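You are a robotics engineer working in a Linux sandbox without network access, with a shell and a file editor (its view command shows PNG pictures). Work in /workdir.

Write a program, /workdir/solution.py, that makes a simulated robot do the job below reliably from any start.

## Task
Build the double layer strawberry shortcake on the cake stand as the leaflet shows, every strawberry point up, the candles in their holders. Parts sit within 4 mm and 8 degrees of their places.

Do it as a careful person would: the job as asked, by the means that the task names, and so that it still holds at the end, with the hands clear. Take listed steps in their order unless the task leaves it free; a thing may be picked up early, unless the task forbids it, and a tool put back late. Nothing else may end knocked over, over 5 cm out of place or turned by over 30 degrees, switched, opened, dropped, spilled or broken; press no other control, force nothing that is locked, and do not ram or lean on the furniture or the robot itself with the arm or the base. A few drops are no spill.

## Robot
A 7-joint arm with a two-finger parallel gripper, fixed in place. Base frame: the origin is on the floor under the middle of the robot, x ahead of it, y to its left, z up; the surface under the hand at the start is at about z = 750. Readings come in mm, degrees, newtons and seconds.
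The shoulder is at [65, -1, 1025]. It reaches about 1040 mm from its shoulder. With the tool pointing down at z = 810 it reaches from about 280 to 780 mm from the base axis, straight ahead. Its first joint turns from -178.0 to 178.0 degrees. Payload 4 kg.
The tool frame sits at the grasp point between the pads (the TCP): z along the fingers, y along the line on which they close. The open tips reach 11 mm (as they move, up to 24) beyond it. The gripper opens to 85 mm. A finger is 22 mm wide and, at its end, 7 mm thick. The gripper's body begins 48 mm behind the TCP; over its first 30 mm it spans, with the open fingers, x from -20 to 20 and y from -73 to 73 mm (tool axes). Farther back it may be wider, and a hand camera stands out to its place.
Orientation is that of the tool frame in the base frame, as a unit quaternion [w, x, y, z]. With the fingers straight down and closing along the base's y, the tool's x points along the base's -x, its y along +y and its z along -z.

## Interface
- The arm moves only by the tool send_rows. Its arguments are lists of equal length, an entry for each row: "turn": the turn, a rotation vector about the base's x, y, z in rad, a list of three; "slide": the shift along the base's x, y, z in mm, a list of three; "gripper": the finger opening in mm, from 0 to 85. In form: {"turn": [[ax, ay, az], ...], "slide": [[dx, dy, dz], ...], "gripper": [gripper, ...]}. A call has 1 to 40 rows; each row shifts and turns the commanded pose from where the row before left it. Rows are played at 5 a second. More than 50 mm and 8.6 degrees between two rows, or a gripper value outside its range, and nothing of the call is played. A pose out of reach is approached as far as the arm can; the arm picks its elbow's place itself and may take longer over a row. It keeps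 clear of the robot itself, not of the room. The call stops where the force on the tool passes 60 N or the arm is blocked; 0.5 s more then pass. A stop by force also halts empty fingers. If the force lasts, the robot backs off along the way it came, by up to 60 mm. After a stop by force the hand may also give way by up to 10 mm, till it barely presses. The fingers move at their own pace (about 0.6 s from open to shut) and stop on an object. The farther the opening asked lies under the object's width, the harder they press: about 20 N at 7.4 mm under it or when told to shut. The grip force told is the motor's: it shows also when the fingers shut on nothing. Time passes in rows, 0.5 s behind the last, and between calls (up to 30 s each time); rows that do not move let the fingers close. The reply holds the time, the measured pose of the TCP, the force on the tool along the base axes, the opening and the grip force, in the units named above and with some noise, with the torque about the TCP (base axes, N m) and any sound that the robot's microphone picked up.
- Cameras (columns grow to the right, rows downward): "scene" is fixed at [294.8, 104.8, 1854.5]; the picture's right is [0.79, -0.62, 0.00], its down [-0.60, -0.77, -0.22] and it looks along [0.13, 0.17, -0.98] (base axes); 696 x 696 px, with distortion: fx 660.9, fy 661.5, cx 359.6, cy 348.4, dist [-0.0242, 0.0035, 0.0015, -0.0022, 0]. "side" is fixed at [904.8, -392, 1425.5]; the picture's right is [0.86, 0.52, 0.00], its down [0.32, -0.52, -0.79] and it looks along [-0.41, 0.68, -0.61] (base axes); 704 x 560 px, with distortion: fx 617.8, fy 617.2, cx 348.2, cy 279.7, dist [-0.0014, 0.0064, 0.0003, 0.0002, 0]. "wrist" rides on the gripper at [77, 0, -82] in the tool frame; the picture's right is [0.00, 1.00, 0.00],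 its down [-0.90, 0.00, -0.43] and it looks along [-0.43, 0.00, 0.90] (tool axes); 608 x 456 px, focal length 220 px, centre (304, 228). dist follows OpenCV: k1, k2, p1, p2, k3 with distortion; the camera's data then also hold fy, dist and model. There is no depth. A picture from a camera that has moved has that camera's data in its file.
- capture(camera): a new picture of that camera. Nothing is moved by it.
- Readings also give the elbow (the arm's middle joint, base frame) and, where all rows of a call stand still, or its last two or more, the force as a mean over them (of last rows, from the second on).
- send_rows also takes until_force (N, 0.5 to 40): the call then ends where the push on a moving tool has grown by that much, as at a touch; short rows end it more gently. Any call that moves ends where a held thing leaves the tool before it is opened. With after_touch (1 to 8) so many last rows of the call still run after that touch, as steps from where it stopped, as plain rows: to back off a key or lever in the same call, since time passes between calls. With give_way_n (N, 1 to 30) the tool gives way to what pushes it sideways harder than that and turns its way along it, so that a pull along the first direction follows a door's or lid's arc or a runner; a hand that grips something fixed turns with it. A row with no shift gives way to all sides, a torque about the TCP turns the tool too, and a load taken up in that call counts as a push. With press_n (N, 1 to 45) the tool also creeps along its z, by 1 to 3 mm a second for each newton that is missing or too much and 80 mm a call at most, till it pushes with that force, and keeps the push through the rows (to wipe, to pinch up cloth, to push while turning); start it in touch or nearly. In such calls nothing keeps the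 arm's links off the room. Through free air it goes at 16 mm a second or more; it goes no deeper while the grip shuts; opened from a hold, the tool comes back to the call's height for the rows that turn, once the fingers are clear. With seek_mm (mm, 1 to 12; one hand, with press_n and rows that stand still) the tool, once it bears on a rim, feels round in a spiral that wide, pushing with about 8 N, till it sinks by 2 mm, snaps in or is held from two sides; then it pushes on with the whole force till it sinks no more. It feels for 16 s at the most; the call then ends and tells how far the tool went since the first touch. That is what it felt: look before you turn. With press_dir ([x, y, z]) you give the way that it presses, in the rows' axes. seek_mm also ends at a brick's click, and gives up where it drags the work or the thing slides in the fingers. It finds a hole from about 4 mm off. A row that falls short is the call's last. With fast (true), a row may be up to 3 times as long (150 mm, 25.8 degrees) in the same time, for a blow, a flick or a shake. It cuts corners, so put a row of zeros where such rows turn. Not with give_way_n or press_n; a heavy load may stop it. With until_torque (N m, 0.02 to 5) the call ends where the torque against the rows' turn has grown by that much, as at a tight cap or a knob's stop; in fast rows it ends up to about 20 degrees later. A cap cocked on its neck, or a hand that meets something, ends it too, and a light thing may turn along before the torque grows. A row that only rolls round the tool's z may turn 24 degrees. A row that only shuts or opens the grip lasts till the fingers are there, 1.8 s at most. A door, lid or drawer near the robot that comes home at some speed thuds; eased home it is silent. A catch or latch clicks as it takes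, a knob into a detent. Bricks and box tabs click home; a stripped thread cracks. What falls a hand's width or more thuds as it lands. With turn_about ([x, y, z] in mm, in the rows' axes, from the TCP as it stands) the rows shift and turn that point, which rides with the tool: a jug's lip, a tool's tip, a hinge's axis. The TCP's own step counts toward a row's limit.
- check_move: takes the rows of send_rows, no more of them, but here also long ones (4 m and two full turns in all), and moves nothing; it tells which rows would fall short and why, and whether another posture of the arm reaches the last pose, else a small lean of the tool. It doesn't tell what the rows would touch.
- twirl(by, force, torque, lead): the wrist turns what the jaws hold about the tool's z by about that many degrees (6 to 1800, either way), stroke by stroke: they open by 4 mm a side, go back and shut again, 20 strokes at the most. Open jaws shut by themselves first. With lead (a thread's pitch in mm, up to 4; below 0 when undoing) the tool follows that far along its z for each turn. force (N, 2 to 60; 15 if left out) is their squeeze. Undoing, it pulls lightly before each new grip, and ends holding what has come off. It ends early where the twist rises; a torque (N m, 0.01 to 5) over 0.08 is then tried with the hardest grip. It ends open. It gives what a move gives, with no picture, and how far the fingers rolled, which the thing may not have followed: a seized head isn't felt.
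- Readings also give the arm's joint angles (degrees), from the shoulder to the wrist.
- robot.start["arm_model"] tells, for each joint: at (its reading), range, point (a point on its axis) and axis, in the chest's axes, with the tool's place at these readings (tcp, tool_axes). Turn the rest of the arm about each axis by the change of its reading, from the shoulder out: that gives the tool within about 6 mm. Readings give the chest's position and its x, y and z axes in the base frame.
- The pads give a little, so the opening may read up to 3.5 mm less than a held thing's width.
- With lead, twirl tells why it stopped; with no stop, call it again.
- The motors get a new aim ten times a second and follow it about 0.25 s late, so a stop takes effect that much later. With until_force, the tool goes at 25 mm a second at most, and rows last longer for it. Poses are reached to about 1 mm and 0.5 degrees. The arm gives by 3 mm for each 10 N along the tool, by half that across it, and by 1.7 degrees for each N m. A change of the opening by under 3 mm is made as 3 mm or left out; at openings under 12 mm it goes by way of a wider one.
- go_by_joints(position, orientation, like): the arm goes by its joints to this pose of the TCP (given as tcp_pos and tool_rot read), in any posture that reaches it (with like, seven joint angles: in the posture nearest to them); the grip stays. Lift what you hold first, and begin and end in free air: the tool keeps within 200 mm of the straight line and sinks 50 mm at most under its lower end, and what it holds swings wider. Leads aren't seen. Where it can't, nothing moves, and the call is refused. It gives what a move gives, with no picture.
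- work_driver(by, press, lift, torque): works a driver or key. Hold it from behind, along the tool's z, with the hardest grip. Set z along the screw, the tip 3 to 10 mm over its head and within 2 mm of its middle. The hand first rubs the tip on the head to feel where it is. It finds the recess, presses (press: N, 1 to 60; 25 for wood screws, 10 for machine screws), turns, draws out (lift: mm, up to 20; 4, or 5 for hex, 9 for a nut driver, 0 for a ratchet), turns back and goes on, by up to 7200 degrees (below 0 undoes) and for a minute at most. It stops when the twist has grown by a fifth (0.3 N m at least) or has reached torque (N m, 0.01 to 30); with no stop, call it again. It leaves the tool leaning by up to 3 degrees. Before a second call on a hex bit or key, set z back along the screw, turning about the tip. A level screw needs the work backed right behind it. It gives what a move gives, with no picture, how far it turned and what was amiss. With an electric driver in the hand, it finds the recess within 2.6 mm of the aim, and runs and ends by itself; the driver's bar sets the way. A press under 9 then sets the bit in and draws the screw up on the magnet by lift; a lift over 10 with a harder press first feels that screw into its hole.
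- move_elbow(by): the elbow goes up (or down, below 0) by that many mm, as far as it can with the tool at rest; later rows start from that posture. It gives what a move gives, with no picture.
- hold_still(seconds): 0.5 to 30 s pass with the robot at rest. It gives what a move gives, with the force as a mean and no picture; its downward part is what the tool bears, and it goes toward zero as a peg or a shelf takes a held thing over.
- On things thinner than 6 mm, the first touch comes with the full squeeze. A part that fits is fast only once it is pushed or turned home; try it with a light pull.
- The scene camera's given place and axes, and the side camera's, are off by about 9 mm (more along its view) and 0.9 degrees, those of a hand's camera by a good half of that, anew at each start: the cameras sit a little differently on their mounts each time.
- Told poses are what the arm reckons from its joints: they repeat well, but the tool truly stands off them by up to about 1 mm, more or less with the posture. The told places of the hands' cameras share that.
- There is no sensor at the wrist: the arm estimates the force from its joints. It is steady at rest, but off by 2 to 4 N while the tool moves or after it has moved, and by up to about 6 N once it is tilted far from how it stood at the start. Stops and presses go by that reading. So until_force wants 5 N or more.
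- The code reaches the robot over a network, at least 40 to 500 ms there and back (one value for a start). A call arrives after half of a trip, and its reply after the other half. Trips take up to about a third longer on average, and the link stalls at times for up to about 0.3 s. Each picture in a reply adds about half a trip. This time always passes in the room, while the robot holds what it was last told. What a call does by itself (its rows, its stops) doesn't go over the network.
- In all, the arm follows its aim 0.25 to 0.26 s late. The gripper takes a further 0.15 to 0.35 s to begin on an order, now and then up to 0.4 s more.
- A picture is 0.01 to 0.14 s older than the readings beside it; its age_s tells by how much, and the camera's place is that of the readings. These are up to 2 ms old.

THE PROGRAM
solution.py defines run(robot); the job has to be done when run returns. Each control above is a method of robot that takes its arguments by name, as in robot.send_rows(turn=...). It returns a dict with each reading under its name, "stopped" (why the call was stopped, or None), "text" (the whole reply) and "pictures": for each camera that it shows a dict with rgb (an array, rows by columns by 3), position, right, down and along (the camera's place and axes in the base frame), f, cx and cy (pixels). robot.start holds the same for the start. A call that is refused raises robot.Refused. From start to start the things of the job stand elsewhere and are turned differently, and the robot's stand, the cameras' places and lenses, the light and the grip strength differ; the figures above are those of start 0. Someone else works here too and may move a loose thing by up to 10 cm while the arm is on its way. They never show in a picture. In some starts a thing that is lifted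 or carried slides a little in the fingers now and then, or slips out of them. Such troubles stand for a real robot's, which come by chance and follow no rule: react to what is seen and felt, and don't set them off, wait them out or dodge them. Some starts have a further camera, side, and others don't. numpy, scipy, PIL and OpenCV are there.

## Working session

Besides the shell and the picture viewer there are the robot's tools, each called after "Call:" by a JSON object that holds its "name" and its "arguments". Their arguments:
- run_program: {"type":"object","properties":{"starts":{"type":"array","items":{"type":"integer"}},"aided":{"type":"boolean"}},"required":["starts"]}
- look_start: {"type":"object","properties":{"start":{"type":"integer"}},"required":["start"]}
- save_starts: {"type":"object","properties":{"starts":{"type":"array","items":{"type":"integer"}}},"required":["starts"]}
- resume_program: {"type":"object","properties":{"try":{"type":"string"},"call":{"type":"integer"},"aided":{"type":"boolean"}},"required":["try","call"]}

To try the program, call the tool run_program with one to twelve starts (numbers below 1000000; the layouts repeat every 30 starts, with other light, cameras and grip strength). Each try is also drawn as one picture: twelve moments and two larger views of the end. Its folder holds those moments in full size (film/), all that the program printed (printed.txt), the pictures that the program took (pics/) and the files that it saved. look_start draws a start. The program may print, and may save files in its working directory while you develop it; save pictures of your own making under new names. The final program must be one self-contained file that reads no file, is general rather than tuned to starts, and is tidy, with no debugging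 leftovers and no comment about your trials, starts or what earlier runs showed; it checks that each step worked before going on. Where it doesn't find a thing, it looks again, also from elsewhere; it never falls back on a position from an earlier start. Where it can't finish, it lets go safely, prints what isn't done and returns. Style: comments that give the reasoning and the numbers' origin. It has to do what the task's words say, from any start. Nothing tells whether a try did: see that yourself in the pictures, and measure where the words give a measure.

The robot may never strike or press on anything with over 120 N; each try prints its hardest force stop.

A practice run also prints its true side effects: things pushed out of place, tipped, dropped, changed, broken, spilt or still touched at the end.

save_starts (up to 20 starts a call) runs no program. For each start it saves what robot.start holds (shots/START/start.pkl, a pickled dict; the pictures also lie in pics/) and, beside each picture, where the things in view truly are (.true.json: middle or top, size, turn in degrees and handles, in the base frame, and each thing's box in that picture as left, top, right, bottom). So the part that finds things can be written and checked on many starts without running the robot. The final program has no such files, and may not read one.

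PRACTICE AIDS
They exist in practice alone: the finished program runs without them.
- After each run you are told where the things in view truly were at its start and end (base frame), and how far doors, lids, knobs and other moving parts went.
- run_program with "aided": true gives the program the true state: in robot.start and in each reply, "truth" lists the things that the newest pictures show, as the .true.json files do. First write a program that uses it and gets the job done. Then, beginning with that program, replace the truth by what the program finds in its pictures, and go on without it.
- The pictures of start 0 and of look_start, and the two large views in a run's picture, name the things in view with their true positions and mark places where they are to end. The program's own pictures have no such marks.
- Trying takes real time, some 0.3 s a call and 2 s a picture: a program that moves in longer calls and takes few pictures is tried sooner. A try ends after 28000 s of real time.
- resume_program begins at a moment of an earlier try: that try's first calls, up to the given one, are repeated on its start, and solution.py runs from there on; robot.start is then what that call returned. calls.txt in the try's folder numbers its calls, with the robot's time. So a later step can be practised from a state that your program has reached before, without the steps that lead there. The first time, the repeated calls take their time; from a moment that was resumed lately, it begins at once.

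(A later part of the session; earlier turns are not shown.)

View /workdir/view/sd0.png

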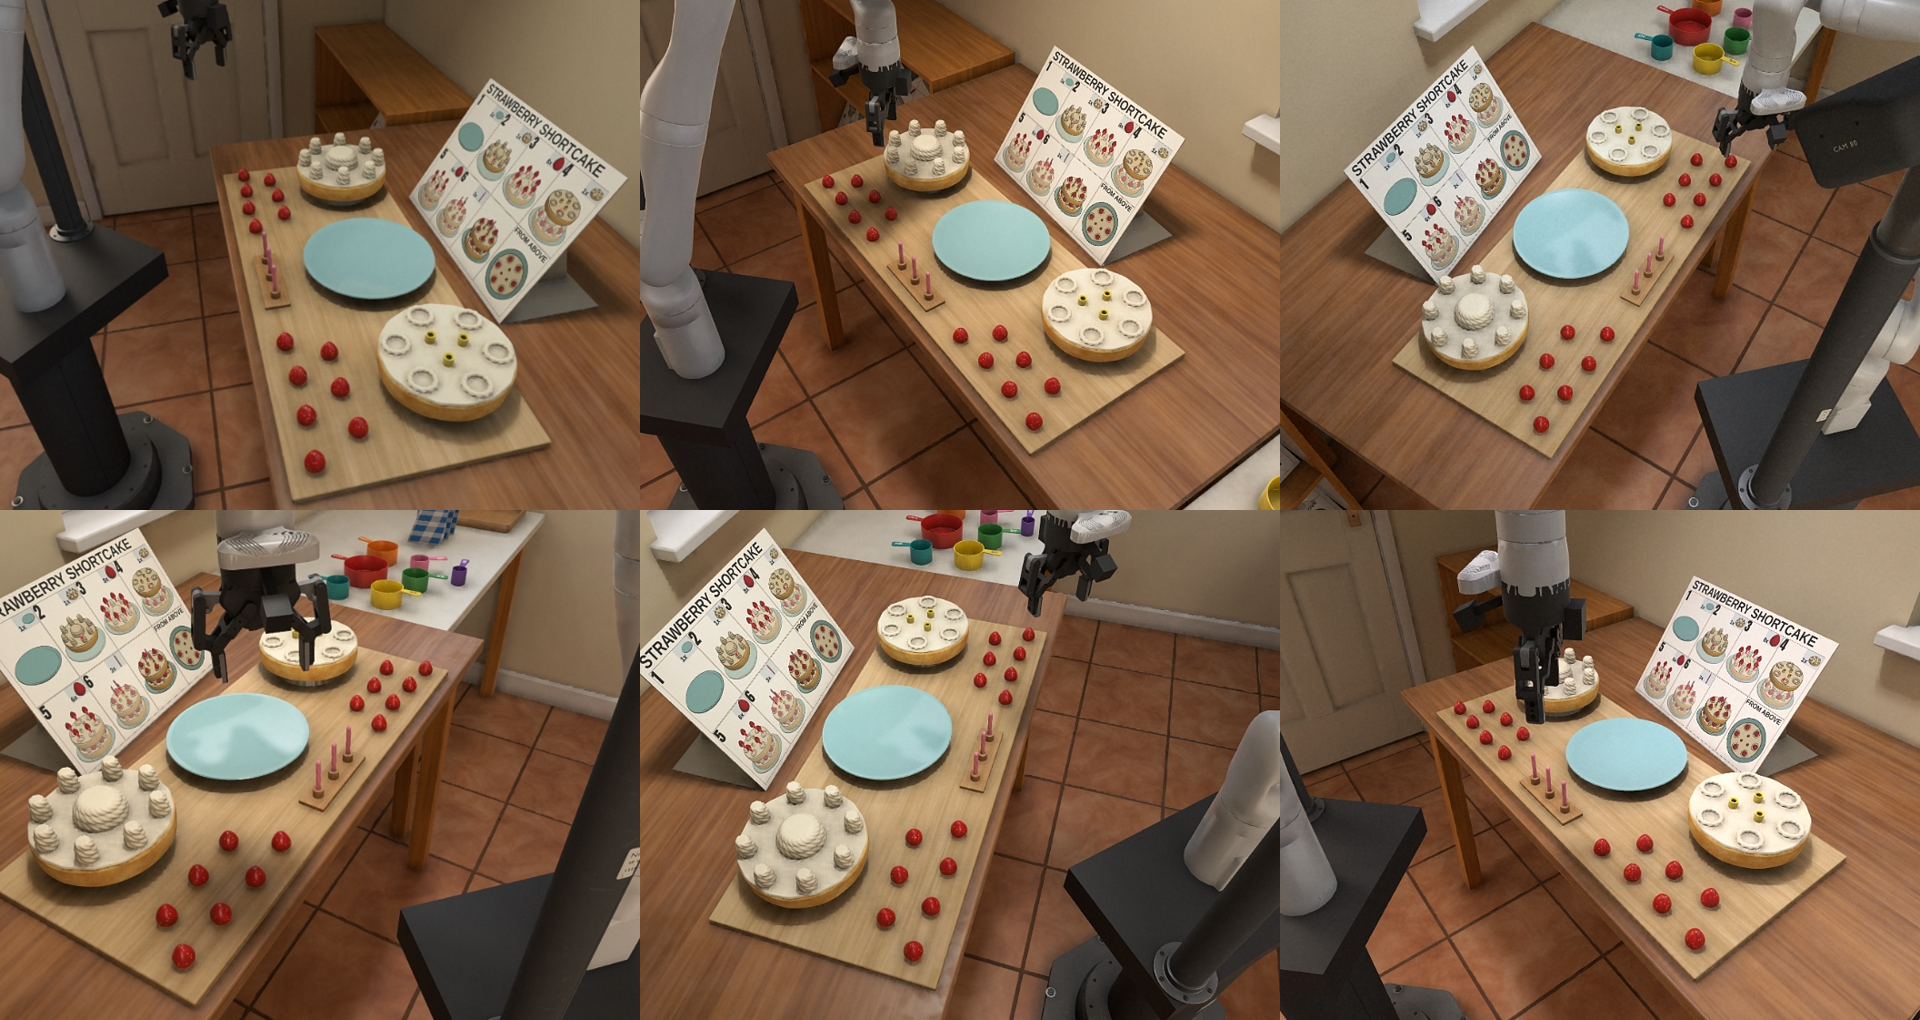

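```bash
cd /workdir; mkdir -p dev; cat > dev/lib0.py <<'EOF'
import numpy as np, cv2, pickle, time
from scipy.spatial.transform import Rotation as Rot

def quat2R(q): return Rot.from_quat([q[1],q[2],q[3],q[0]]).as_matrix()
def R2quat(R):
    q=Rot.from_matrix(R).as_quat(); return [float(q[3]),float(q[0]),float(q[1]),float(q[2])]
def unit(v): v=np.asarray(v,float); return v/np.linalg.norm(v)
def down(az, tilt=0.0):
    """tool down, camera side (tool x) towards azimuth az+180; tilt leans the fingers towards az"""
    a=np.radians(az); t=np.radians(tilt)
    h=np.array([np.cos(a),np.sin(a),0]); up=np.array([0,0,1.])
    z=-np.cos(t)*up+np.sin(t)*h
    x=-np.cos(t)*h-np.sin(t)*up
    return np.column_stack([x,np.cross(z,x),z])
class Arm:
    def __init__(s,robot):
        s.r=robot; s.last=robot.start; s.sync(); s.g=float(min(85,robot.start['width'])); s.n=0
    def sync(s):
        s.p=np.array(s.last['tcp_pos'],float); s.R=quat2R(s.last['tool_rot'])
    def rows(s,p,R,step=40,ang=7.5):
        d=np.asarray(p,float)-s.p; rv=Rot.from_matrix(R@s.R.T).as_rotvec()
        n=max(1,int(np.ceil(np.linalg.norm(d)/step)),int(np.ceil(np.degrees(np.linalg.norm(rv))/ang)))
        return [(rv/n).tolist()]*n,[(d/n).tolist()]*n
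    def go(s,p,R=None,g=None,step=40,ang=7.5,hold=0,**kw):
        R=s.R if R is None else R
        if g is not None: s.g=float(g)
        t,sl=s.rows(p,R,step,ang); t=t+[[0,0,0]]*hold; sl=sl+[[0,0,0]]*hold
        for i in range(0,len(t),40):
            s.last=s.r.send_rows(turn=t[i:i+40],slide=sl[i:i+40],gripper=[s.g]*len(t[i:i+40]),**kw)
            if s.last['stopped']: break
        s.p=np.asarray(p,float); s.R=R
        if s.last['stopped']: print('STOP',s.last['stopped']); s.sync()
        return s.last
    def show(s,tag=''):
        l=s.last
        print(tag,'t',l['time'],'pos',l['tcp_pos'],'err',np.round(np.array(l['tcp_pos'])-s.p,1),'F',l['force'],'T',l['torque'],'w',l['width'],'gf',l['grip_force'],'q',l['joint angles'],list(l['pictures']))
    def snap(s,cam='wrist',tag=None):
        r=s.r.capture(camera=cam); pic=r['pictures'][cam]
        if tag:
            pickle.dump({k:v for k,v in r.items()},open(f'{tag}.pkl','wb'))
        return pic
EOF
cat > dev/t1.py <<'EOF'
def run(robot):
    A=Arm(robot)
    T={t['name']:t for t in robot.start['truth']} if isinstance(robot.start['truth'],list) else None
    print(robot.start['truth'] if T is None else [t['name'] for t in robot.start['truth']])
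    B=np.array(T['bottom sponge layer']['centre']); P=np.array(T['top sponge layer']['centre']); S=np.array(T['cake stand']['centre'])
    h=np.array([np.cos(np.pi/4),np.sin(np.pi/4),0])
    r=A.go([B[0],B[1],960],down(45)); print(r['text']); A.show(); A.snap(tag='b_top')
    A.go([B[0]+30,B[1]+30,900],down(45)); A.show(); A.snap(tag='b_top2')
    A.go([B[0],B[1],960],down(45))
    q=B-h*190; A.go([q[0],q[1],960],down(45,25)); A.show()
    q=B-h*150; A.go([q[0],q[1],880],down(45,45)); A.show(); A.snap(tag='b_side')
    A.go([q[0],q[1],980],down(45,25)); A.show()
    A.go([S[0]-40,S[1]-40,980],down(45)); A.show(); A.snap(tag='s_top')
    q=S-h*150; A.go([q[0],q[1],900],down(45)); A.show(); A.snap(tag='c_top')
    A.go([S[0]-40,S[1]-40,980],down(45));
    A.go([P[0],P[1],960],down(20)); A.show(); A.snap(tag='t_top')
    A.go([P[0],P[1],880],down(20)); A.show(); A.snap(tag='t_top2')
    A.go([P[0],P[1],960],down(20)); 
    q=P-h*150; A.go([q[0],q[1],960],down(45,25)); A.show()
    A.go([q[0],q[1],880],down(45,45)); A.show(); A.snap(tag='t_side')
    A.go([q[0],q[1],980],down(45,25)); A.show()
EOF
cat dev/lib0.py dev/t1.py > solution.py
```

```text
(no output)
```

Call:
{"name": "run_program", "arguments": {"starts": [0], "aided": true}}

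```text
start 0: the program ran to its end; ended at 33 s after 23 calls; force stops 0; side effects: none; picture: runs/002_start0/film.png
truly, at the start (base frame, mm): cake stand middle [547.0, 365.0, 777.0], turned -45.0 degrees; bottom sponge layer middle [363.0, 584.0, 825.0], turned -35.0 degrees; top sponge layer middle [767.0, 181.0, 816.0], turned -35.0 degrees; hulled strawberry middle [298.0, 349.0, 777.0], turned -45.0 degrees; hulled strawberry middle [319.0, 421.0, 777.0], turned 2.0 degrees; hulled strawberry middle [244.0, 397.0, 777.0], turned 49.0 degrees; hulled strawberry middle [268.0, 471.0, 777.0], turned 96.0 degrees; hulled strawberry middle [197.0, 451.0, 777.0], turned 143.0 degrees; hulled strawberry middle [212.0, 518.0, 777.0], turned -170.0 degrees; hulled strawberry middle [148.0, 504.0, 777.0], turned -123.0 degrees; hulled strawberry middle [530.0, 114.0, 777.0], turned -76.0 degrees; hulled strawberry middle [600.0, 133.0, 777.0], turned -29.0 degrees; hulled strawberry middle [585.0, 67.0, 777.0], turned 18.0 degrees; hulled strawberry middle [650.0, 81.0, 777.0], turned 65.0 degrees; hulled strawberry middle [633.0, 14.0, 777.0], turned 112.0 degrees; hulled strawberry middle [705.0, 34.0, 777.0], turned 159.0 degrees
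truly, at the end (base frame, mm): cake stand middle [547.0, 365.0, 777.0], turned -45.0 degrees; bottom sponge layer middle [363.0, 584.0, 825.0], turned -35.0 degrees; top sponge layer middle [767.0, 181.0, 816.0], turned -35.0 degrees; hulled strawberry middle [298.0, 349.0, 777.0], turned -45.0 degrees; hulled strawberry middle [319.0, 421.0, 777.0], turned 2.0 degrees; hulled strawberry middle [244.0, 397.0, 777.0], turned 49.0 degrees; hulled strawberry middle [268.0, 471.0, 777.0], turned 96.0 degrees; hulled strawberry middle [197.0, 451.0, 777.0], turned 143.0 degrees; hulled strawberry middle [212.0, 518.0, 777.0], turned -170.0 degrees; hulled strawberry middle [148.0, 504.0, 777.0], turned -123.0 degrees; hulled strawberry middle [530.0, 114.0, 777.0], turned -76.0 degrees; hulled strawberry middle [600.0, 133.0, 777.0], turned -29.0 degrees; hulled strawberry middle [585.0, 67.0, 777.0], turned 18.0 degrees; hulled strawberry middle [650.0, 81.0, 777.0], turned 65.0 degrees; hulled strawberry middle [633.0, 14.0, 777.0], turned 112.0 degrees; hulled strawberry middle [705.0, 34.0, 777.0], turned 159.0 degrees
d strawberry', 'hulled strawberry', 'hulled strawberry', 'hulled strawberry', 'hulled strawberry', 'hulled strawberry', 'hulled strawberry']
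time: 2.3
tcp_pos: [362.5, 584.1, 959.7]
tool_rot: [-0.001, -0.383, 0.924, 0.0]
force: [-0.6, -0.2, -0.4]
torque: [0.06, -0.09, -0.03]
width: 85.1
grip_force: 0.1
joint angles: [59.7, 55.4, -10.6, 34.4, 8.7, 90.7, 159.5]
elbow: [239.1, 295.1, 1265.0]
joints allow a turn about the tool's z of: [350.0, -20.0]
chest position: [0.1, 0.0, 1024.7]
chest axes: [[1.0, 0.0, 0.0], [0.0, 1.0, 0.0], [0.0, 0.0, 1.0]]
 t 2.3 pos [362.5, 584.1, 959.7] err [-0.5  0.1 -0.3] F [-0.6, -0.2, -0.4] T [0.06, -0.09, -0.03] w 85.1 gf 0.1 q [59.7, 55.4, -10.6, 34.4, 8.7, 90.7, 159.5] []
 t 3.9 pos [392.6, 613.7, 900.0] err [-0.4 -0.3  0. ] F [0.5, -0.2, -1.7] T [0.02, 0.0, 0.03] w 85.1 gf 0.0 q [59.8, 66.2, -10.1, 21.8, 9.4, 92.3, 161.4] []
 t 7.7 pos [228.1, 449.8, 960.3] err [-0.5  0.2  0.3] F [-0.8, 1.3, 1.5] T [-0.07, -0.02, -0.04] w 85.1 gf 0.0 q [73.4, 15.8, -5.5, 111.3, 27.2, 34.4, 126.5] []
 t 12.1 pos [256.6, 477.9, 880.3] err [-0.3 -0.   0.3] F [-0.9, 1.0, 1.2] T [-0.01, -0.12, -0.14] w 85.1 gf 0.1 q [41.1, 47.9, -61.6, 126.9, 112.2, 67.3, 50.5] []
 t 14.1 pos [256.2, 477.5, 979.9] err [-0.7 -0.4 -0.1] F [-1.2, 1.2, -0.8] T [0.02, -0.21, -0.1] w 85.1 gf 0.1 q [27.1, 43.7, -81.9, 102.1, 70.6, 70.4, 97.9] []
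 t 17.1 pos [506.8, 325.8, 980.7] err [-0.2  0.8  0.7] F [0.5, 0.5, -0.8] T [0.05, -0.02, -0.02] w 85.1 gf 0.1 q [6.3, 58.7, -82.9, 66.0, 58.6, 96.7, 152.7] []
 t 19.8 pos [441.5, 259.2, 899.2] err [ 0.6  0.3 -0.8] F [-0.4, -0.7, -0.4] T [0.12, -0.13, -0.08] w 85.1 gf 0.0 q [-6.5, 59.9, -84.7, 94.7, 60.1, 83.1, 140.0] []
 t 25.0 pos [704.4, 215.1, 964.3] err [-62.6  34.1   4.3] F [-1.9, 0.4, 0.2] T [0.04, -0.29, -0.03] w 85.1 gf 0.0 q [10.9, 70.5, -87.9, 18.6, 81.5, 107.9, 175.5] []
 t 26.5 pos [704.3, 215.1, 885.0] err [-62.7  34.1   5. ] F [-1.0, 0.9, -0.1] T [-0.09, -0.23, 0.06] w 85.1 gf 0.1 q [4.3, 75.7, -86.5, 34.2, 79.1, 99.9, 166.9] []
 t 30.3 pos [598.6, 109.3, 964.5] err [-62.3  34.4   4.5] F [-1.3, 0.7, 1.3] T [0.02, -0.2, -0.04] w 85.1 gf 0.0 q [-36.9, 73.3, -108.5, 94.7, 78.9, 82.4, 168.4] []
 t 31.6 pos [598.7, 109.5, 885.2] err [-62.2  34.6   5.2] F [-1.6, 0.5, 2.1] T [-0.1, -0.02, 0.0] w 85.1 gf 0.1 q [-48.7, 91.7, -105.3, 115.4, 102.2, 62.8, 161.9] []
 t 33.3 pos [598.3, 108.5, 984.0] err [-62.6  33.6   4. ] F [0.1, 0.5, 0.1] T [-0.05, 0.03, -0.06] w 85.1 gf 0.1 q [-36.9, 71.4, -109.4, 92.6, 76.6, 83.4, 169.9] []
```

```bash
cd /workdir; ls -R runs/002_start0 | head -60; cat runs/002_start0/calls.txt | cut -c1-200 | head -30; cat > dev/mont.py <<'EOF'
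import sys,pickle
from PIL import Image, ImageDraw
out=sys.argv[1]; cols=int(sys.argv[2]); sc=float(sys.argv[3]); fs=sys.argv[4:]
ims=[]
for f in fs:
    if f.endswith('.pkl'):
        d=pickle.load(open(f,'rb')); im=Image.fromarray(list(d['pictures'].values())[0]['rgb'])
    else: im=Image.open(f).convert('RGB')
    im=im.resize((int(im.width*sc),int(im.height*sc)),Image.LANCZOS); ImageDraw.Draw(im).text((3,3),f.split('/')[-1],fill=(255,255,0)); ims.append(im)
w=max(i.width for i in ims);h=max(i.height for i in ims)
S=Image.new('RGB',(w*cols,h*((len(ims)+cols-1)//cols)))
for k,i in enumerate(ims): S.paste(i,((k%cols)*w,(k//cols)*h))
S.save(out)
EOF
cd runs/002_start0; python3 ../../dev/mont.py ../../view/m.png 2 1.5 b_top.pkl b_top2.pkl b_side.pkl c_top.pkl;  python3 ../../dev/mont.py ../../view/m2.png 2 1.5 s_top.pkl t_top.pkl t_top2.pkl t_side.pkl
```

```text
runs/002_start0:
b_side.pkl
b_top.pkl
b_top2.pkl
c_top.pkl
calls.txt
film
film.png
pics
printed.txt
s_top.pkl
solution.py
t_side.pkl
t_top.pkl
t_top2.pkl

runs/002_start0/film:
00_0s.png
01_6s.png
02_6s.png
03_12s.png
04_17s.png
05_17s.png
06_22s.png
07_22s.png
08_28s.png
09_33s.png
10_33s.png
11_33s.png

runs/002_start0/pics:
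000_scene.json
000_scene.png
000_side.json
000_side.png
000_wrist.json
000_wrist.png
002_wrist.json
002_wrist.png
004_wrist.json
004_wrist.png
010_wrist.json
010_wrist.png
014_wrist.json
014_wrist.png
016_wrist.json
016_wrist.png
020_wrist.json
020_wrist.png
022_wrist.json
022_wrist.png
027_wrist.json
027_wrist.png
1 2.3 s send_rows
2 2.5 s capture
3 3.9 s send_rows
4 4.1 s capture
5 5.5 s send_rows
6 7.7 s send_rows
7 12.1 s send_rows
8 12.3 s capture
9 14.1 s send_rows
10 17.1 s send_rows
11 17.4 s capture
12 19.8 s send_rows
13 20.0 s capture
14 22.4 s send_rows
15 25.0 s send_rows
16 25.2 s capture
17 26.5 s send_rows
18 26.7 s capture
19 27.9 s send_rows
20 30.3 s send_rows
21 31.6 s send_rows
22 31.8 s capture
23 33.3 s send_rows
```

View /workdir/view/m.png

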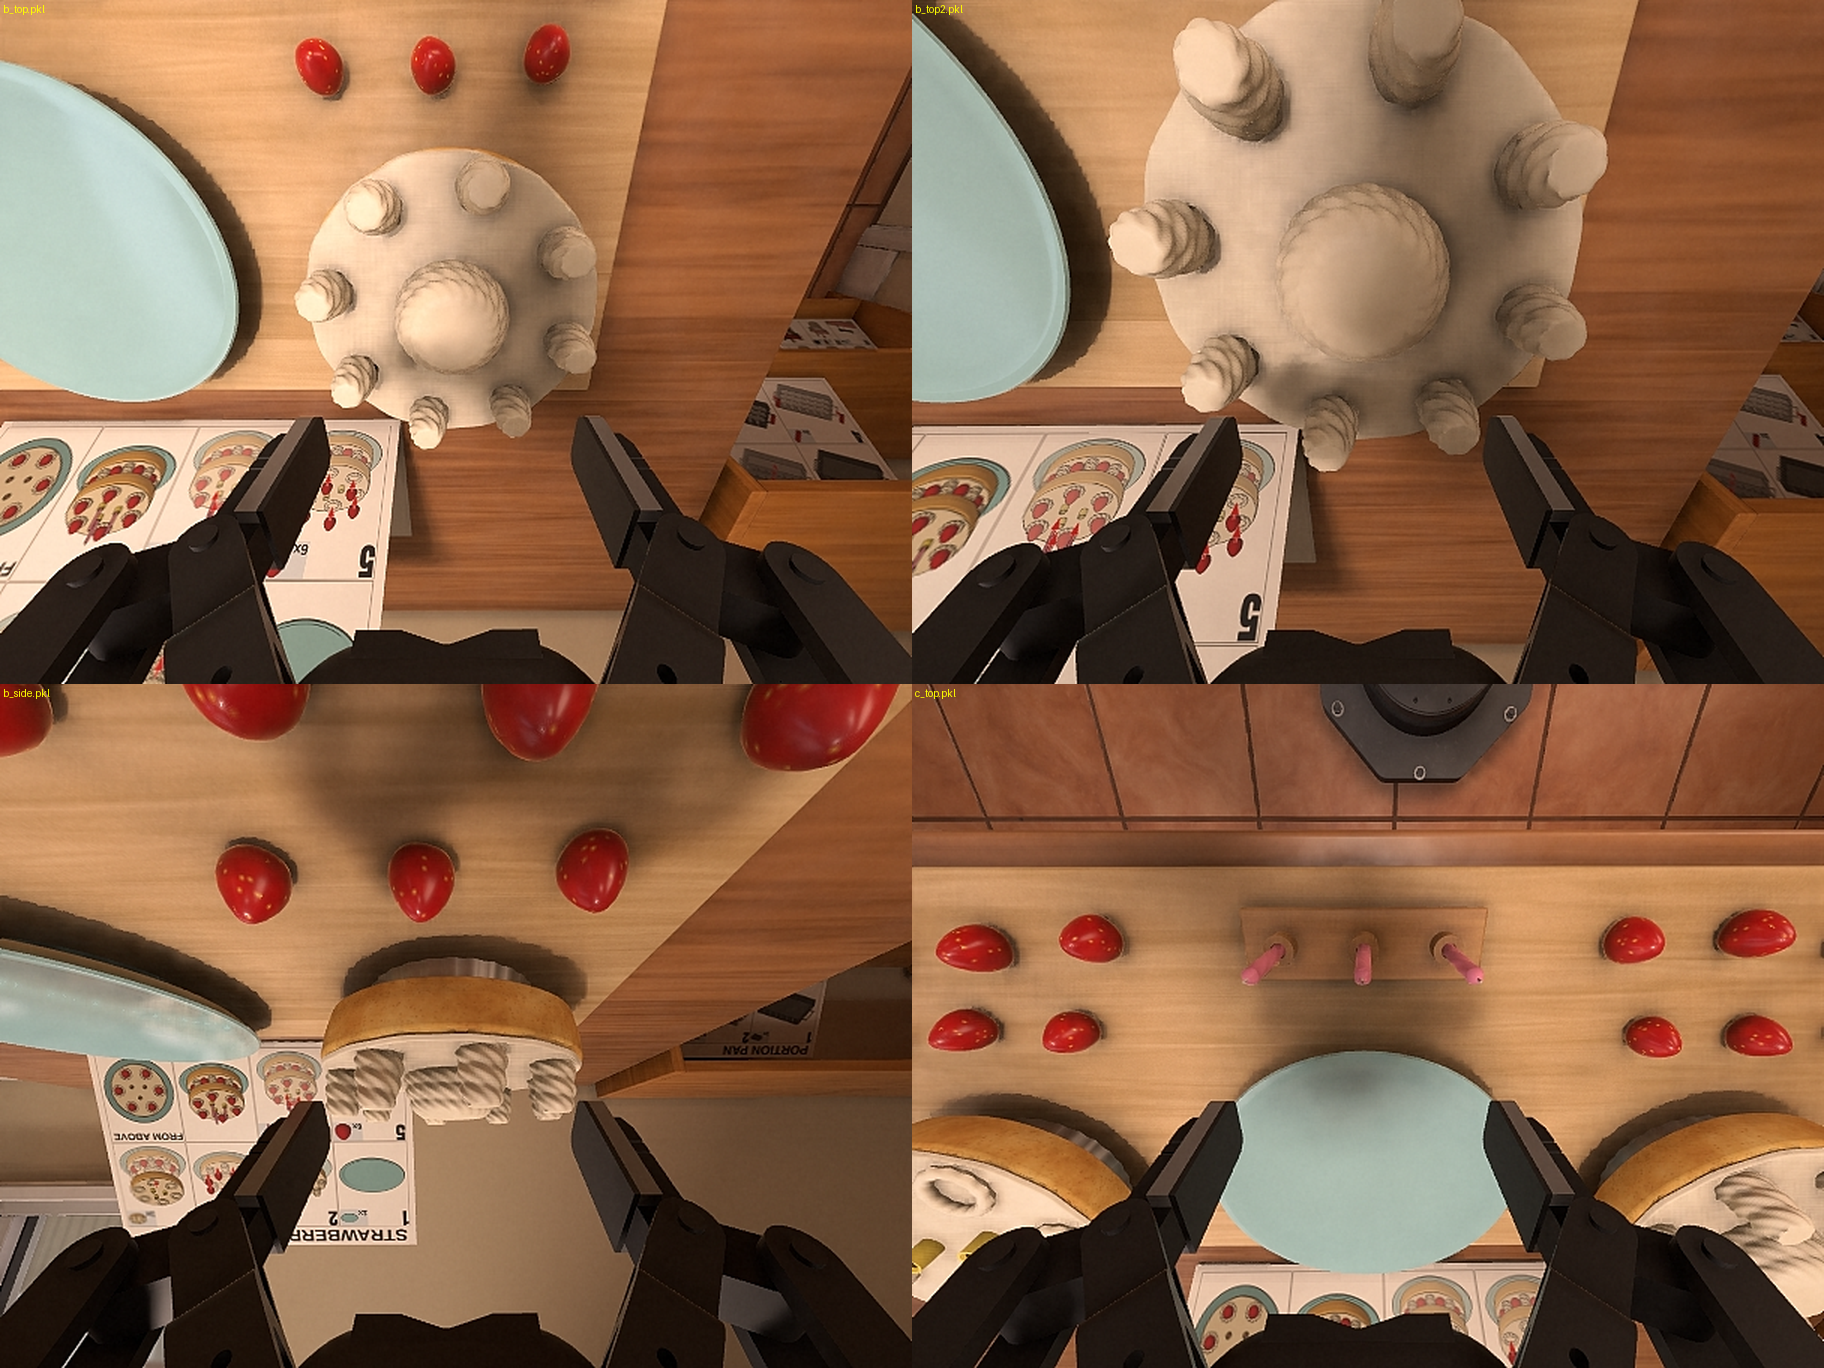

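View /workdir/view/m2.png

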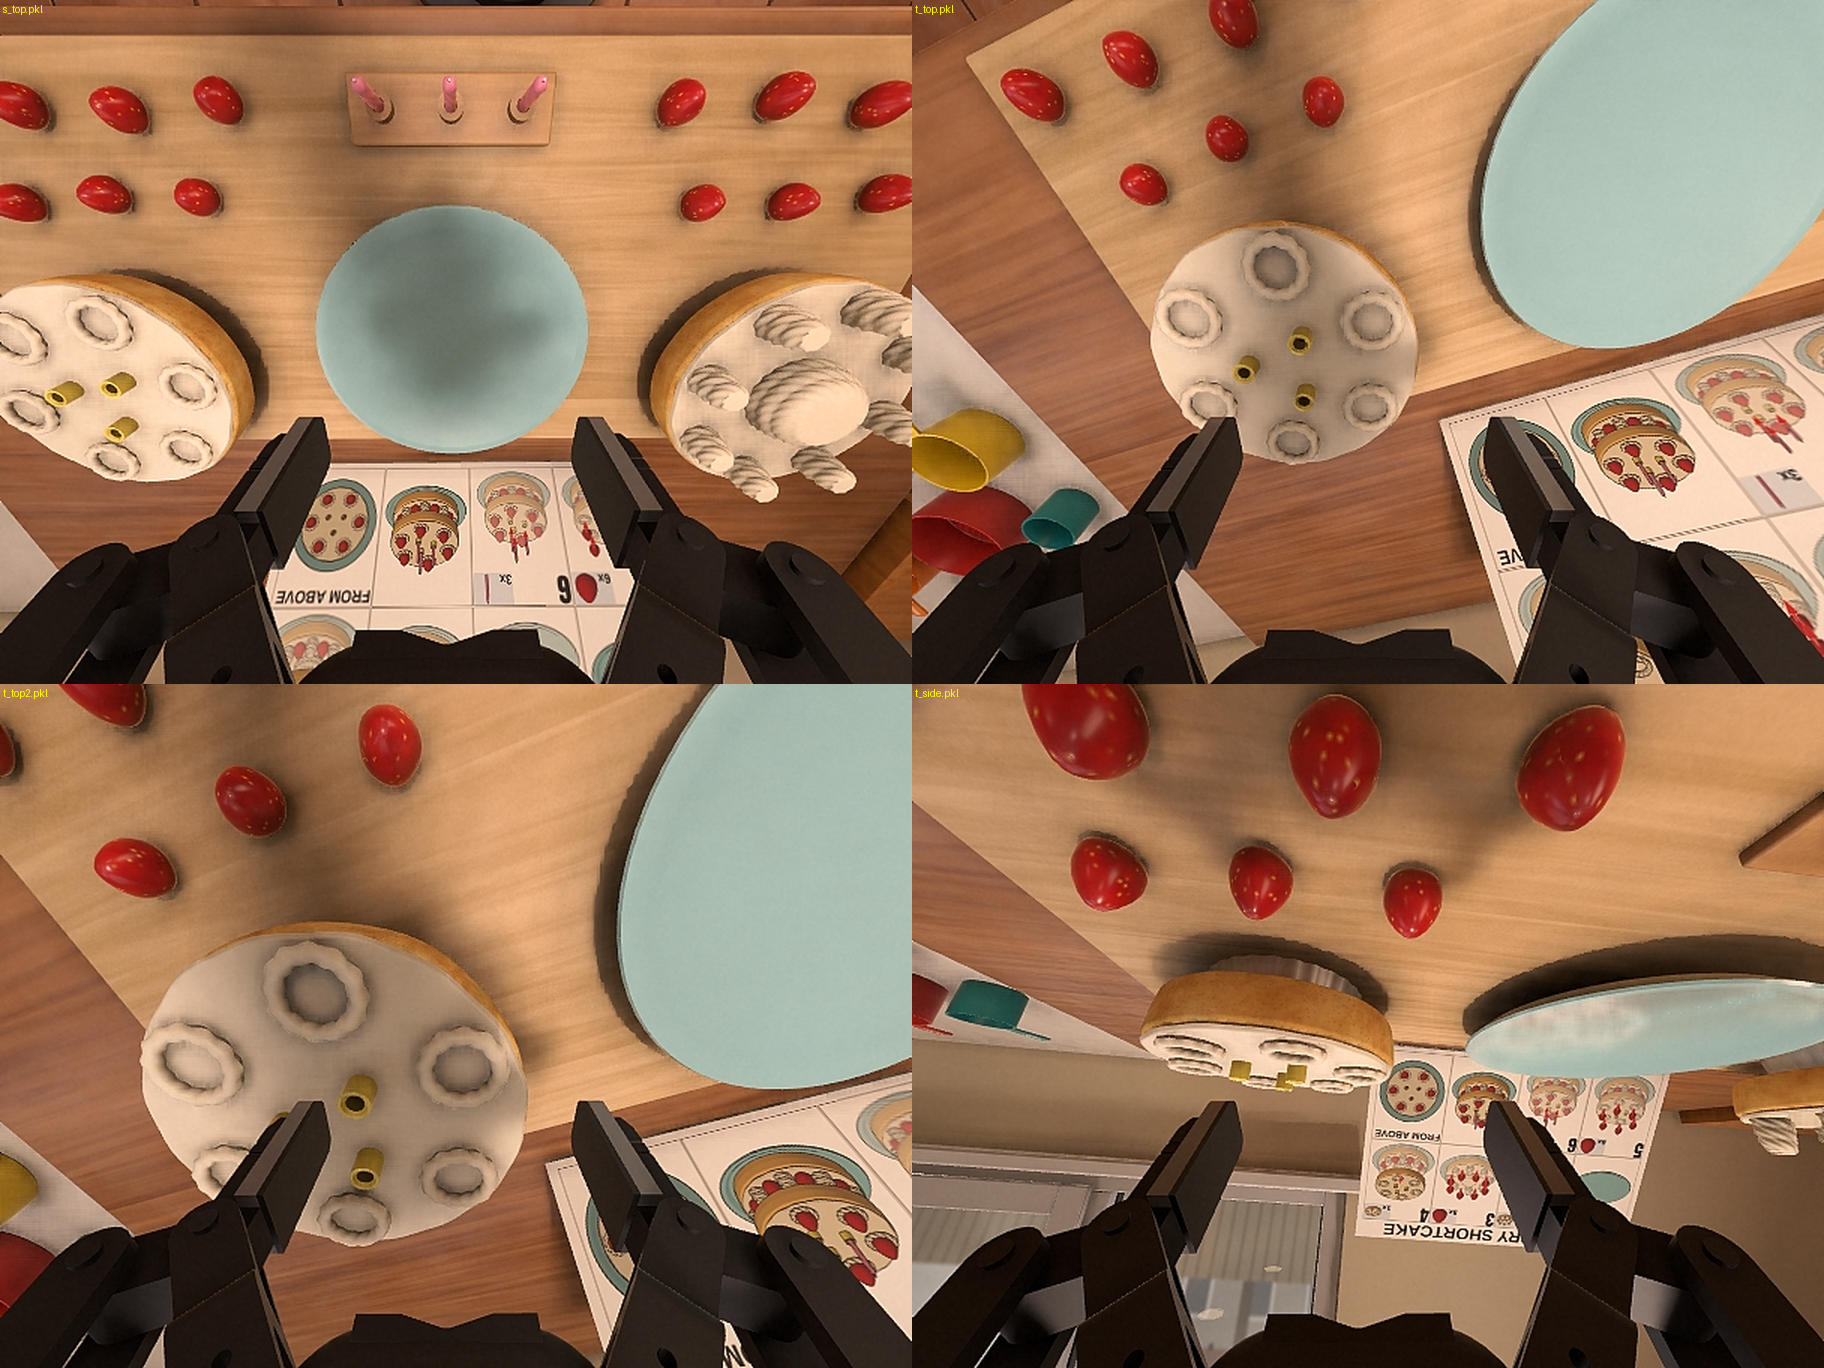

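```bash
cd /workdir; python3 -c "
import json,pickle,numpy as np
from scipy.spatial.transform import Rotation as Rot
for i in range(20):
    s=pickle.load(open(f'shots/{i}/start.pkl','rb'))
    w=s['pictures']['wrist']; q=s['tool_rot']; R=Rot.from_quat([q[1],q[2],q[3],q[0]]).as_matrix()
    c=s['pictures']['scene']
    print(i,{k:v for k,v in w.items() if k in('f','cx','cy','fy','dist','model')},np.round(R.T@(w['position']-s['tcp_pos']),1),np.round(R.T@w['along'],3),c['position'],c['f'],c.get('model'),s['joint angles'])
"; python3 -c "
from PIL import Image
im=Image.open('/workdir/runs/002_start0/film.png'); print(im.size)"
```

```text
0 {'f': 220.1, 'cx': 304.0, 'cy': 228.0} [ 76.6  -0.2 -82. ] [-0.43  -0.     0.903] [ 294.8  104.8 1854.5] 660.9 radial [77.7, 19.5, -4.4, 82.9, 1.5, 77.6, 97.8]
1 {'f': 220.1, 'cx': 304.0, 'cy': 228.0} [ 76.8   0.3 -82.2] [-0.429  0.     0.903] [ 341.7  -38.3 1814.9] 677.0 radial [53.9, 25.4, -3.8, 80.3, 1.7, 74.4, 122.3]
2 {'f': 220.1, 'cx': 304.0, 'cy': 228.0} [ 76.7  -0.4 -82.3] [-0.43   0.     0.903] [ 410.8  116.6 1859.8] 586.8 radial [-40.2, 41.6, -85.7, 91.2, 41.6, 86.2, 132.6]
3 {'f': 220.1, 'cx': 304.0, 'cy': 228.0} [ 77.   -0.1 -82.1] [-0.43   0.001  0.903] [ 477.3  396.1 1867.5] 626.9 radial [56.6, 15.8, -1.0, 83.4, 0.2, 80.8, 122.5]
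4 {'f': 220.1, 'cx': 304.0, 'cy': 228.0} [ 76.3   0.2 -82.3] [-0.431  0.003  0.903] [ 504.9   65.4 1857.7] 629.8 radial [-31.7, 25.3, -64.0, 91.4, 23.4, 77.9, 145.1]
5 {'f': 220.1, 'cx': 304.0, 'cy': 228.0} [ 77.1   0.5 -81.8] [-0.431 -0.     0.902] [ 227.7  315.8 1843.9] 580.1 radial [-32.3, 24.2, -67.2, 84.1, 22.3, 86.4, 145.5]
6 {'f': 220.1, 'cx': 304.0, 'cy': 228.0} [ 77.    0.4 -82.4] [-0.429  0.     0.903] [ 583.   457.2 2211.5] 837.8 radial [50.6, 16.7, -1.4, 90.9, 0.4, 72.3, 128.1]
7 {'f': 220.1, 'cx': 304.0, 'cy': 228.0} [ 76.7  -0.4 -82.3] [-0.429 -0.001  0.903] [ 378.5  194.3 1871.5] 695.5 radial [-37.6, 25.6, -64.1, 92.3, 23.4, 77.1, 150.3]
8 {'f': 220.1, 'cx': 304.0, 'cy': 228.0} [ 77.1   0.3 -82.5] [-0.43  -0.001  0.903] [ 324.3  237.3 1864.2] 703.6 radial [124.3, -44.7, 79.0, 90.5, 44.2, 97.3, 137.4]
9 {'f': 220.1, 'cx': 304.0, 'cy': 228.0} [ 76.6  -0.2 -81.7] [-0.43   0.     0.903] [ 559.4  241.1 1876. ] 585.8 radial [-19.2, 23.0, -63.9, 81.7, 20.6, 87.9, 136.4]
10 {'f': 220.1, 'cx': 304.0, 'cy': 228.0} [ 77.   -0.3 -82.4] [-0.431 -0.     0.902] [ 636.8  -44.1 1791.3] 647.9 radial [117.7, -33.8, 78.3, 90.2, 33.2, 96.2, 142.4]
11 {'f': 220.1, 'cx': 304.0, 'cy': 228.0} [ 76.8  -0.4 -81.8] [-0.43   0.001  0.903] [ 472.5  124.2 1855.8] 607.4 radial [72.5, 17.4, 0.4, 79.3, -0.1, 83.3, 108.0]
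12 {'f': 220.1, 'cx': 304.0, 'cy': 228.0} [ 76.3  -0.3 -82.4] [-0.43   0.001  0.903] [ 162.4  353.  1825. ] 665.5 radial [-43.1, 33.2, -86.4, 79.5, 33.5, 96.8, 141.8]
13 {'f': 220.1, 'cx': 304.0, 'cy': 228.0} [ 76.8   0.3 -82.3] [-0.43  -0.001  0.903] [ 604.2  307.2 1869.4] 654.2 radial [36.6, 13.5, -2.5, 77.6, 0.6, 88.9, 140.9]
14 {'f': 220.1, 'cx': 304.0, 'cy': 228.0} [ 76.5  -0.2 -82.1] [-0.429 -0.001  0.903] [ 206.6  292.2 1835.3] 614.7 radial [-40.6, 23.0, -82.4, 84.5, 22.8, 92.1, 139.8]
15 {'f': 220.1, 'cx': 304.0, 'cy': 228.0} [ 76.7   0.3 -82. ] [-0.43   0.001  0.903] [ 348.1  159.8 1870.9] 617.3 radial [6.7, 12.9, 23.4, 89.7, -5.2, 78.5, -162.8]
16 {'f': 220.1, 'cx': 304.0, 'cy': 228.0} [ 77.1   0.2 -81.8] [-0.43  -0.     0.903] [ 458.8   -2.7 1836.2] 582.1 radial [75.9, 18.8, 0.1, 77.3, 0.0, 83.9, 104.1]
17 {'f': 220.1, 'cx': 304.0, 'cy': 228.0} [ 76.8  -0.1 -81.7] [-0.43  -0.001  0.903] [ 368.2   99.1 1848.8] 573.9 radial [27.3, 26.8, -12.4, 75.3, 5.7, 78.4, 140.5]
18 {'f': 220.1, 'cx': 304.0, 'cy': 228.0} [ 76.8   0.4 -82.1] [-0.43   0.001  0.903] [  87.7  146.6 2170.5] 922.7 radial [24.2, 27.0, -17.1, 74.0, 7.8, 80.1, 139.2]
19 {'f': 220.1, 'cx': 304.0, 'cy': 228.0} [ 77.2  -0.2 -82.1] [-0.431  0.     0.902] [ 346.8   93.  1841.8] 564.8 radial [77.6, 18.1, 1.7, 79.7, -0.5, 82.2, 104.1]
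(1280, 1000)
```

View /workdir/runs/002_start0/film.png

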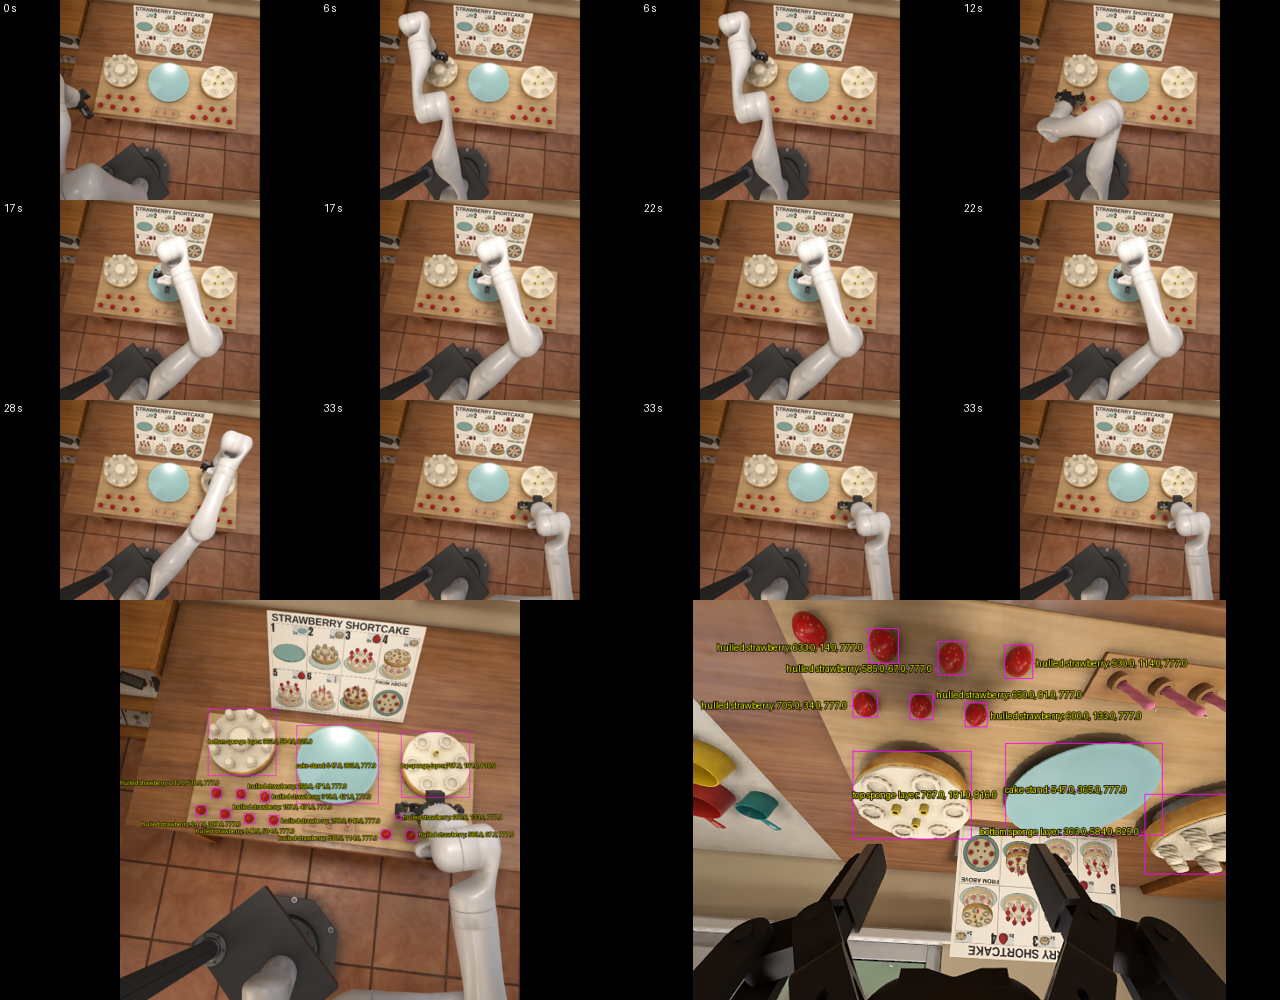

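```bash
cd /workdir; cat > dev/geo.py <<'EOF'
import numpy as np, cv2, pickle
from scipy.spatial.transform import Rotation as Rot
def camR(p): 
    M=np.column_stack([p['right'],p['down'],p['along']]); u,_,vt=np.linalg.svd(M); return u@vt
def K(p): return np.array([[p['f'],0,p['cx']],[0,p.get('fy',p['f']),p['cy']],[0,0,1.]])
def ray(p,uv):
    n=cv2.undistortPoints(np.array(uv,float).reshape(-1,1,2),K(p),np.array(p.get('dist',np.zeros(5)),float)).reshape(-1,2)
    d=np.c_[n,np.ones(len(n))]@camR(p).T
    return d/np.linalg.norm(d,axis=1,keepdims=True)
def tri(os,ds):
    A=np.zeros((3,3));b=np.zeros(3)
    for o,d in zip(os,ds):
        M=np.eye(3)-np.outer(d,d);A+=M;b+=M@o
    return np.linalg.solve(A,b)
class Kin:
    def __init__(s,m):
        s.at=np.radians(m['at']); s.pt=np.array(m['point'])+[0,0,1024.7]; s.ax=np.array(m['axis']); s.ax/=np.linalg.norm(s.ax,axis=1,keepdims=True)
        s.tcp=np.array(m['tcp'])+[0,0,1024.7]; s.R=np.array(m['tool_axes']).T
    def fk(s,q):
        R=np.eye(3);t=np.zeros(3);pts=[]
        for i in range(7):
            pts.append(R@s.pt[i]+t)
            Q=Rot.from_rotvec(s.ax[i]*(np.radians(q[i])-s.at[i])).as_matrix()
            t=R@(s.pt[i]-Q@s.pt[i])+t;R=R@Q
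        return R@s.tcp+t,R@s.R,np.array(pts)
EOF
python3 -c "
import sys; sys.path.insert(0,'dev')
from geo import *
s=pickle.load(open('shots/0/start.pkl','rb'));a=s['pictures']['scene'];b=s['pictures']['side']
P=[]
for u,v in zip([(256,18),(533,47),(492,213),(263,188)],[(541,86),(690,193),(553,355),(450,215)]):
    P.append(tri([a['position'],b['position']],[ray(a,u)[0],ray(b,v)[0]]));print(P[-1].round())
P=np.array(P);n=np.cross(P[1]-P[0],P[0]-P[3]);print(n/np.linalg.norm(n),np.linalg.norm(P[1]-P[0]),np.linalg.norm(P[3]-P[0]))
k=Kin(s['arm_model']);print(k.fk([59.7, 55.4, -10.6, 34.4, 8.7, 90.7, 159.5]));print(k.fk([0]*7))
"
```

```text
[617. 765. 996.]
[ 913.  465. 1002.]
[811. 362. 731.]
[506. 659. 734.]
[-0.61896927 -0.60193653  0.50452895] 421.8830550956646 303.5336161934418
(array([362.46436241, 584.73236112, 959.72860528]), array([[-7.05085123e-01, -7.09193882e-01, -3.93348915e-04],
       [-7.09123301e-01,  7.05014239e-01, -4.23795626e-04],
       [ 5.77647903e-04, -1.97213097e-05, -9.99999858e-01]]), array([[  60.        ,    0.        ,  896.3       ],
       [  64.69880595,   -2.68723328, 1024.7       ],
       [ 157.51936202,  143.6041037 , 1144.20137696],
       [ 239.1441937 ,  295.73822007, 1264.67115528],
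       [ 319.29355464,  488.14036823, 1267.96711097],
       [ 362.81214157,  584.78301622, 1269.22853102],
       [ 362.56104555,  584.73203136, 1101.72860758]]))
(array([5.99827189e+01, 1.28234293e+00, 2.06935643e+03]), array([[-1.00000058e+00, -9.29496078e-05, -2.37077458e-04],
       [-7.08567563e-06, -1.00000051e+00,  6.48915518e-05],
       [-2.36857137e-04,  6.47695493e-05,  9.99999995e-01]]), array([[ 6.00000000e+01,  0.00000000e+00,  8.96300000e+02],
       [ 6.00505321e+01, -5.41271157e+00,  1.02470000e+03],
       [ 5.99996984e+01, -1.17370028e+01,  1.23507441e+03],
       [ 5.99880749e+01, -5.34032632e+00,  1.44550124e+03],
       [ 6.00335410e+01,  9.82438823e-01,  1.65386004e+03],
       [ 5.99838737e+01,  1.15687919e+00,  1.75985640e+03],
       [ 6.00022622e+01,  1.34474381e+00,  1.92735641e+03]]))
```

```bash
cd /workdir; cat > dev/t2.py <<'EOF'
def run(robot):
    A=Arm(robot)
    B=np.array([363,584,825.]); P=np.array([767,181,816.]); S=np.array([547,365,777.])
    h=np.array([np.cos(np.pi/4),np.sin(np.pi/4),0])
    O=np.array([656,508,752.]); up=np.array([.354,.354,.866]); rt=np.array([.707,-.707,0]); nn=np.array([-.612,-.612,.5])
    k=0
    for (x,y,z,az,t) in [(260,460,900,45,0),(260,460,860,100,0),(260,460,860,170,0),(260,460,900,135,25),(260,460,900,135,-25),(260,460,900,60,-20),(260,460,900,60,20)]:
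        A.go([x,y,z],down(az,t),hold=2); A.show(); A.snap(tag=f'cal{k}'); k+=1
    A.go([500,320,980],down(45,30)); A.show()
    for name,u,v in [('L2',-50,185),('L3',50,185),('L4',150,185),('L8',150,60),('L7',50,60),('L6',-50,60),('L5',-150,60)]:
        p=O+rt*u+up*(v+62)+nn*30
        A.go(p,down(45,60),hold=2); A.show(name); A.snap(tag=name)
    A.go([500,320,980],down(45,30)); A.show()
    A.go([470,290,880],down(45,0),hold=2); A.show(); A.snap(tag='cand0')
    A.go([440,260,880],down(45,20),hold=2); A.show(); A.snap(tag='cand1')
    A.go([400,220,880],down(45,20),hold=2); A.show(); 
    A.go([390,210,830],down(45,20),hold=2); A.show(); A.snap(tag='cand2')
    A.go([390,210,930],down(45,20),hold=2); A.show();
    A.go([720,170,900],down(14,20),hold=2); A.show(); A.snap(tag='top0')
    A.go([767,181,900],down(14,20),hold=2); A.show(); A.snap(tag='top1')
    A.go([767,181,870],down(14,20),hold=2); A.show(); A.snap(tag='top2')
    A.go([767,181,870],down(55,20),hold=2); A.show(); A.snap(tag='top3')
    A.go([767,181,900],down(-5,20),hold=2); A.show(); A.snap(tag='top4')
EOF
cat dev/lib0.py dev/t2.py > solution.py
```

```text
(no output)
```

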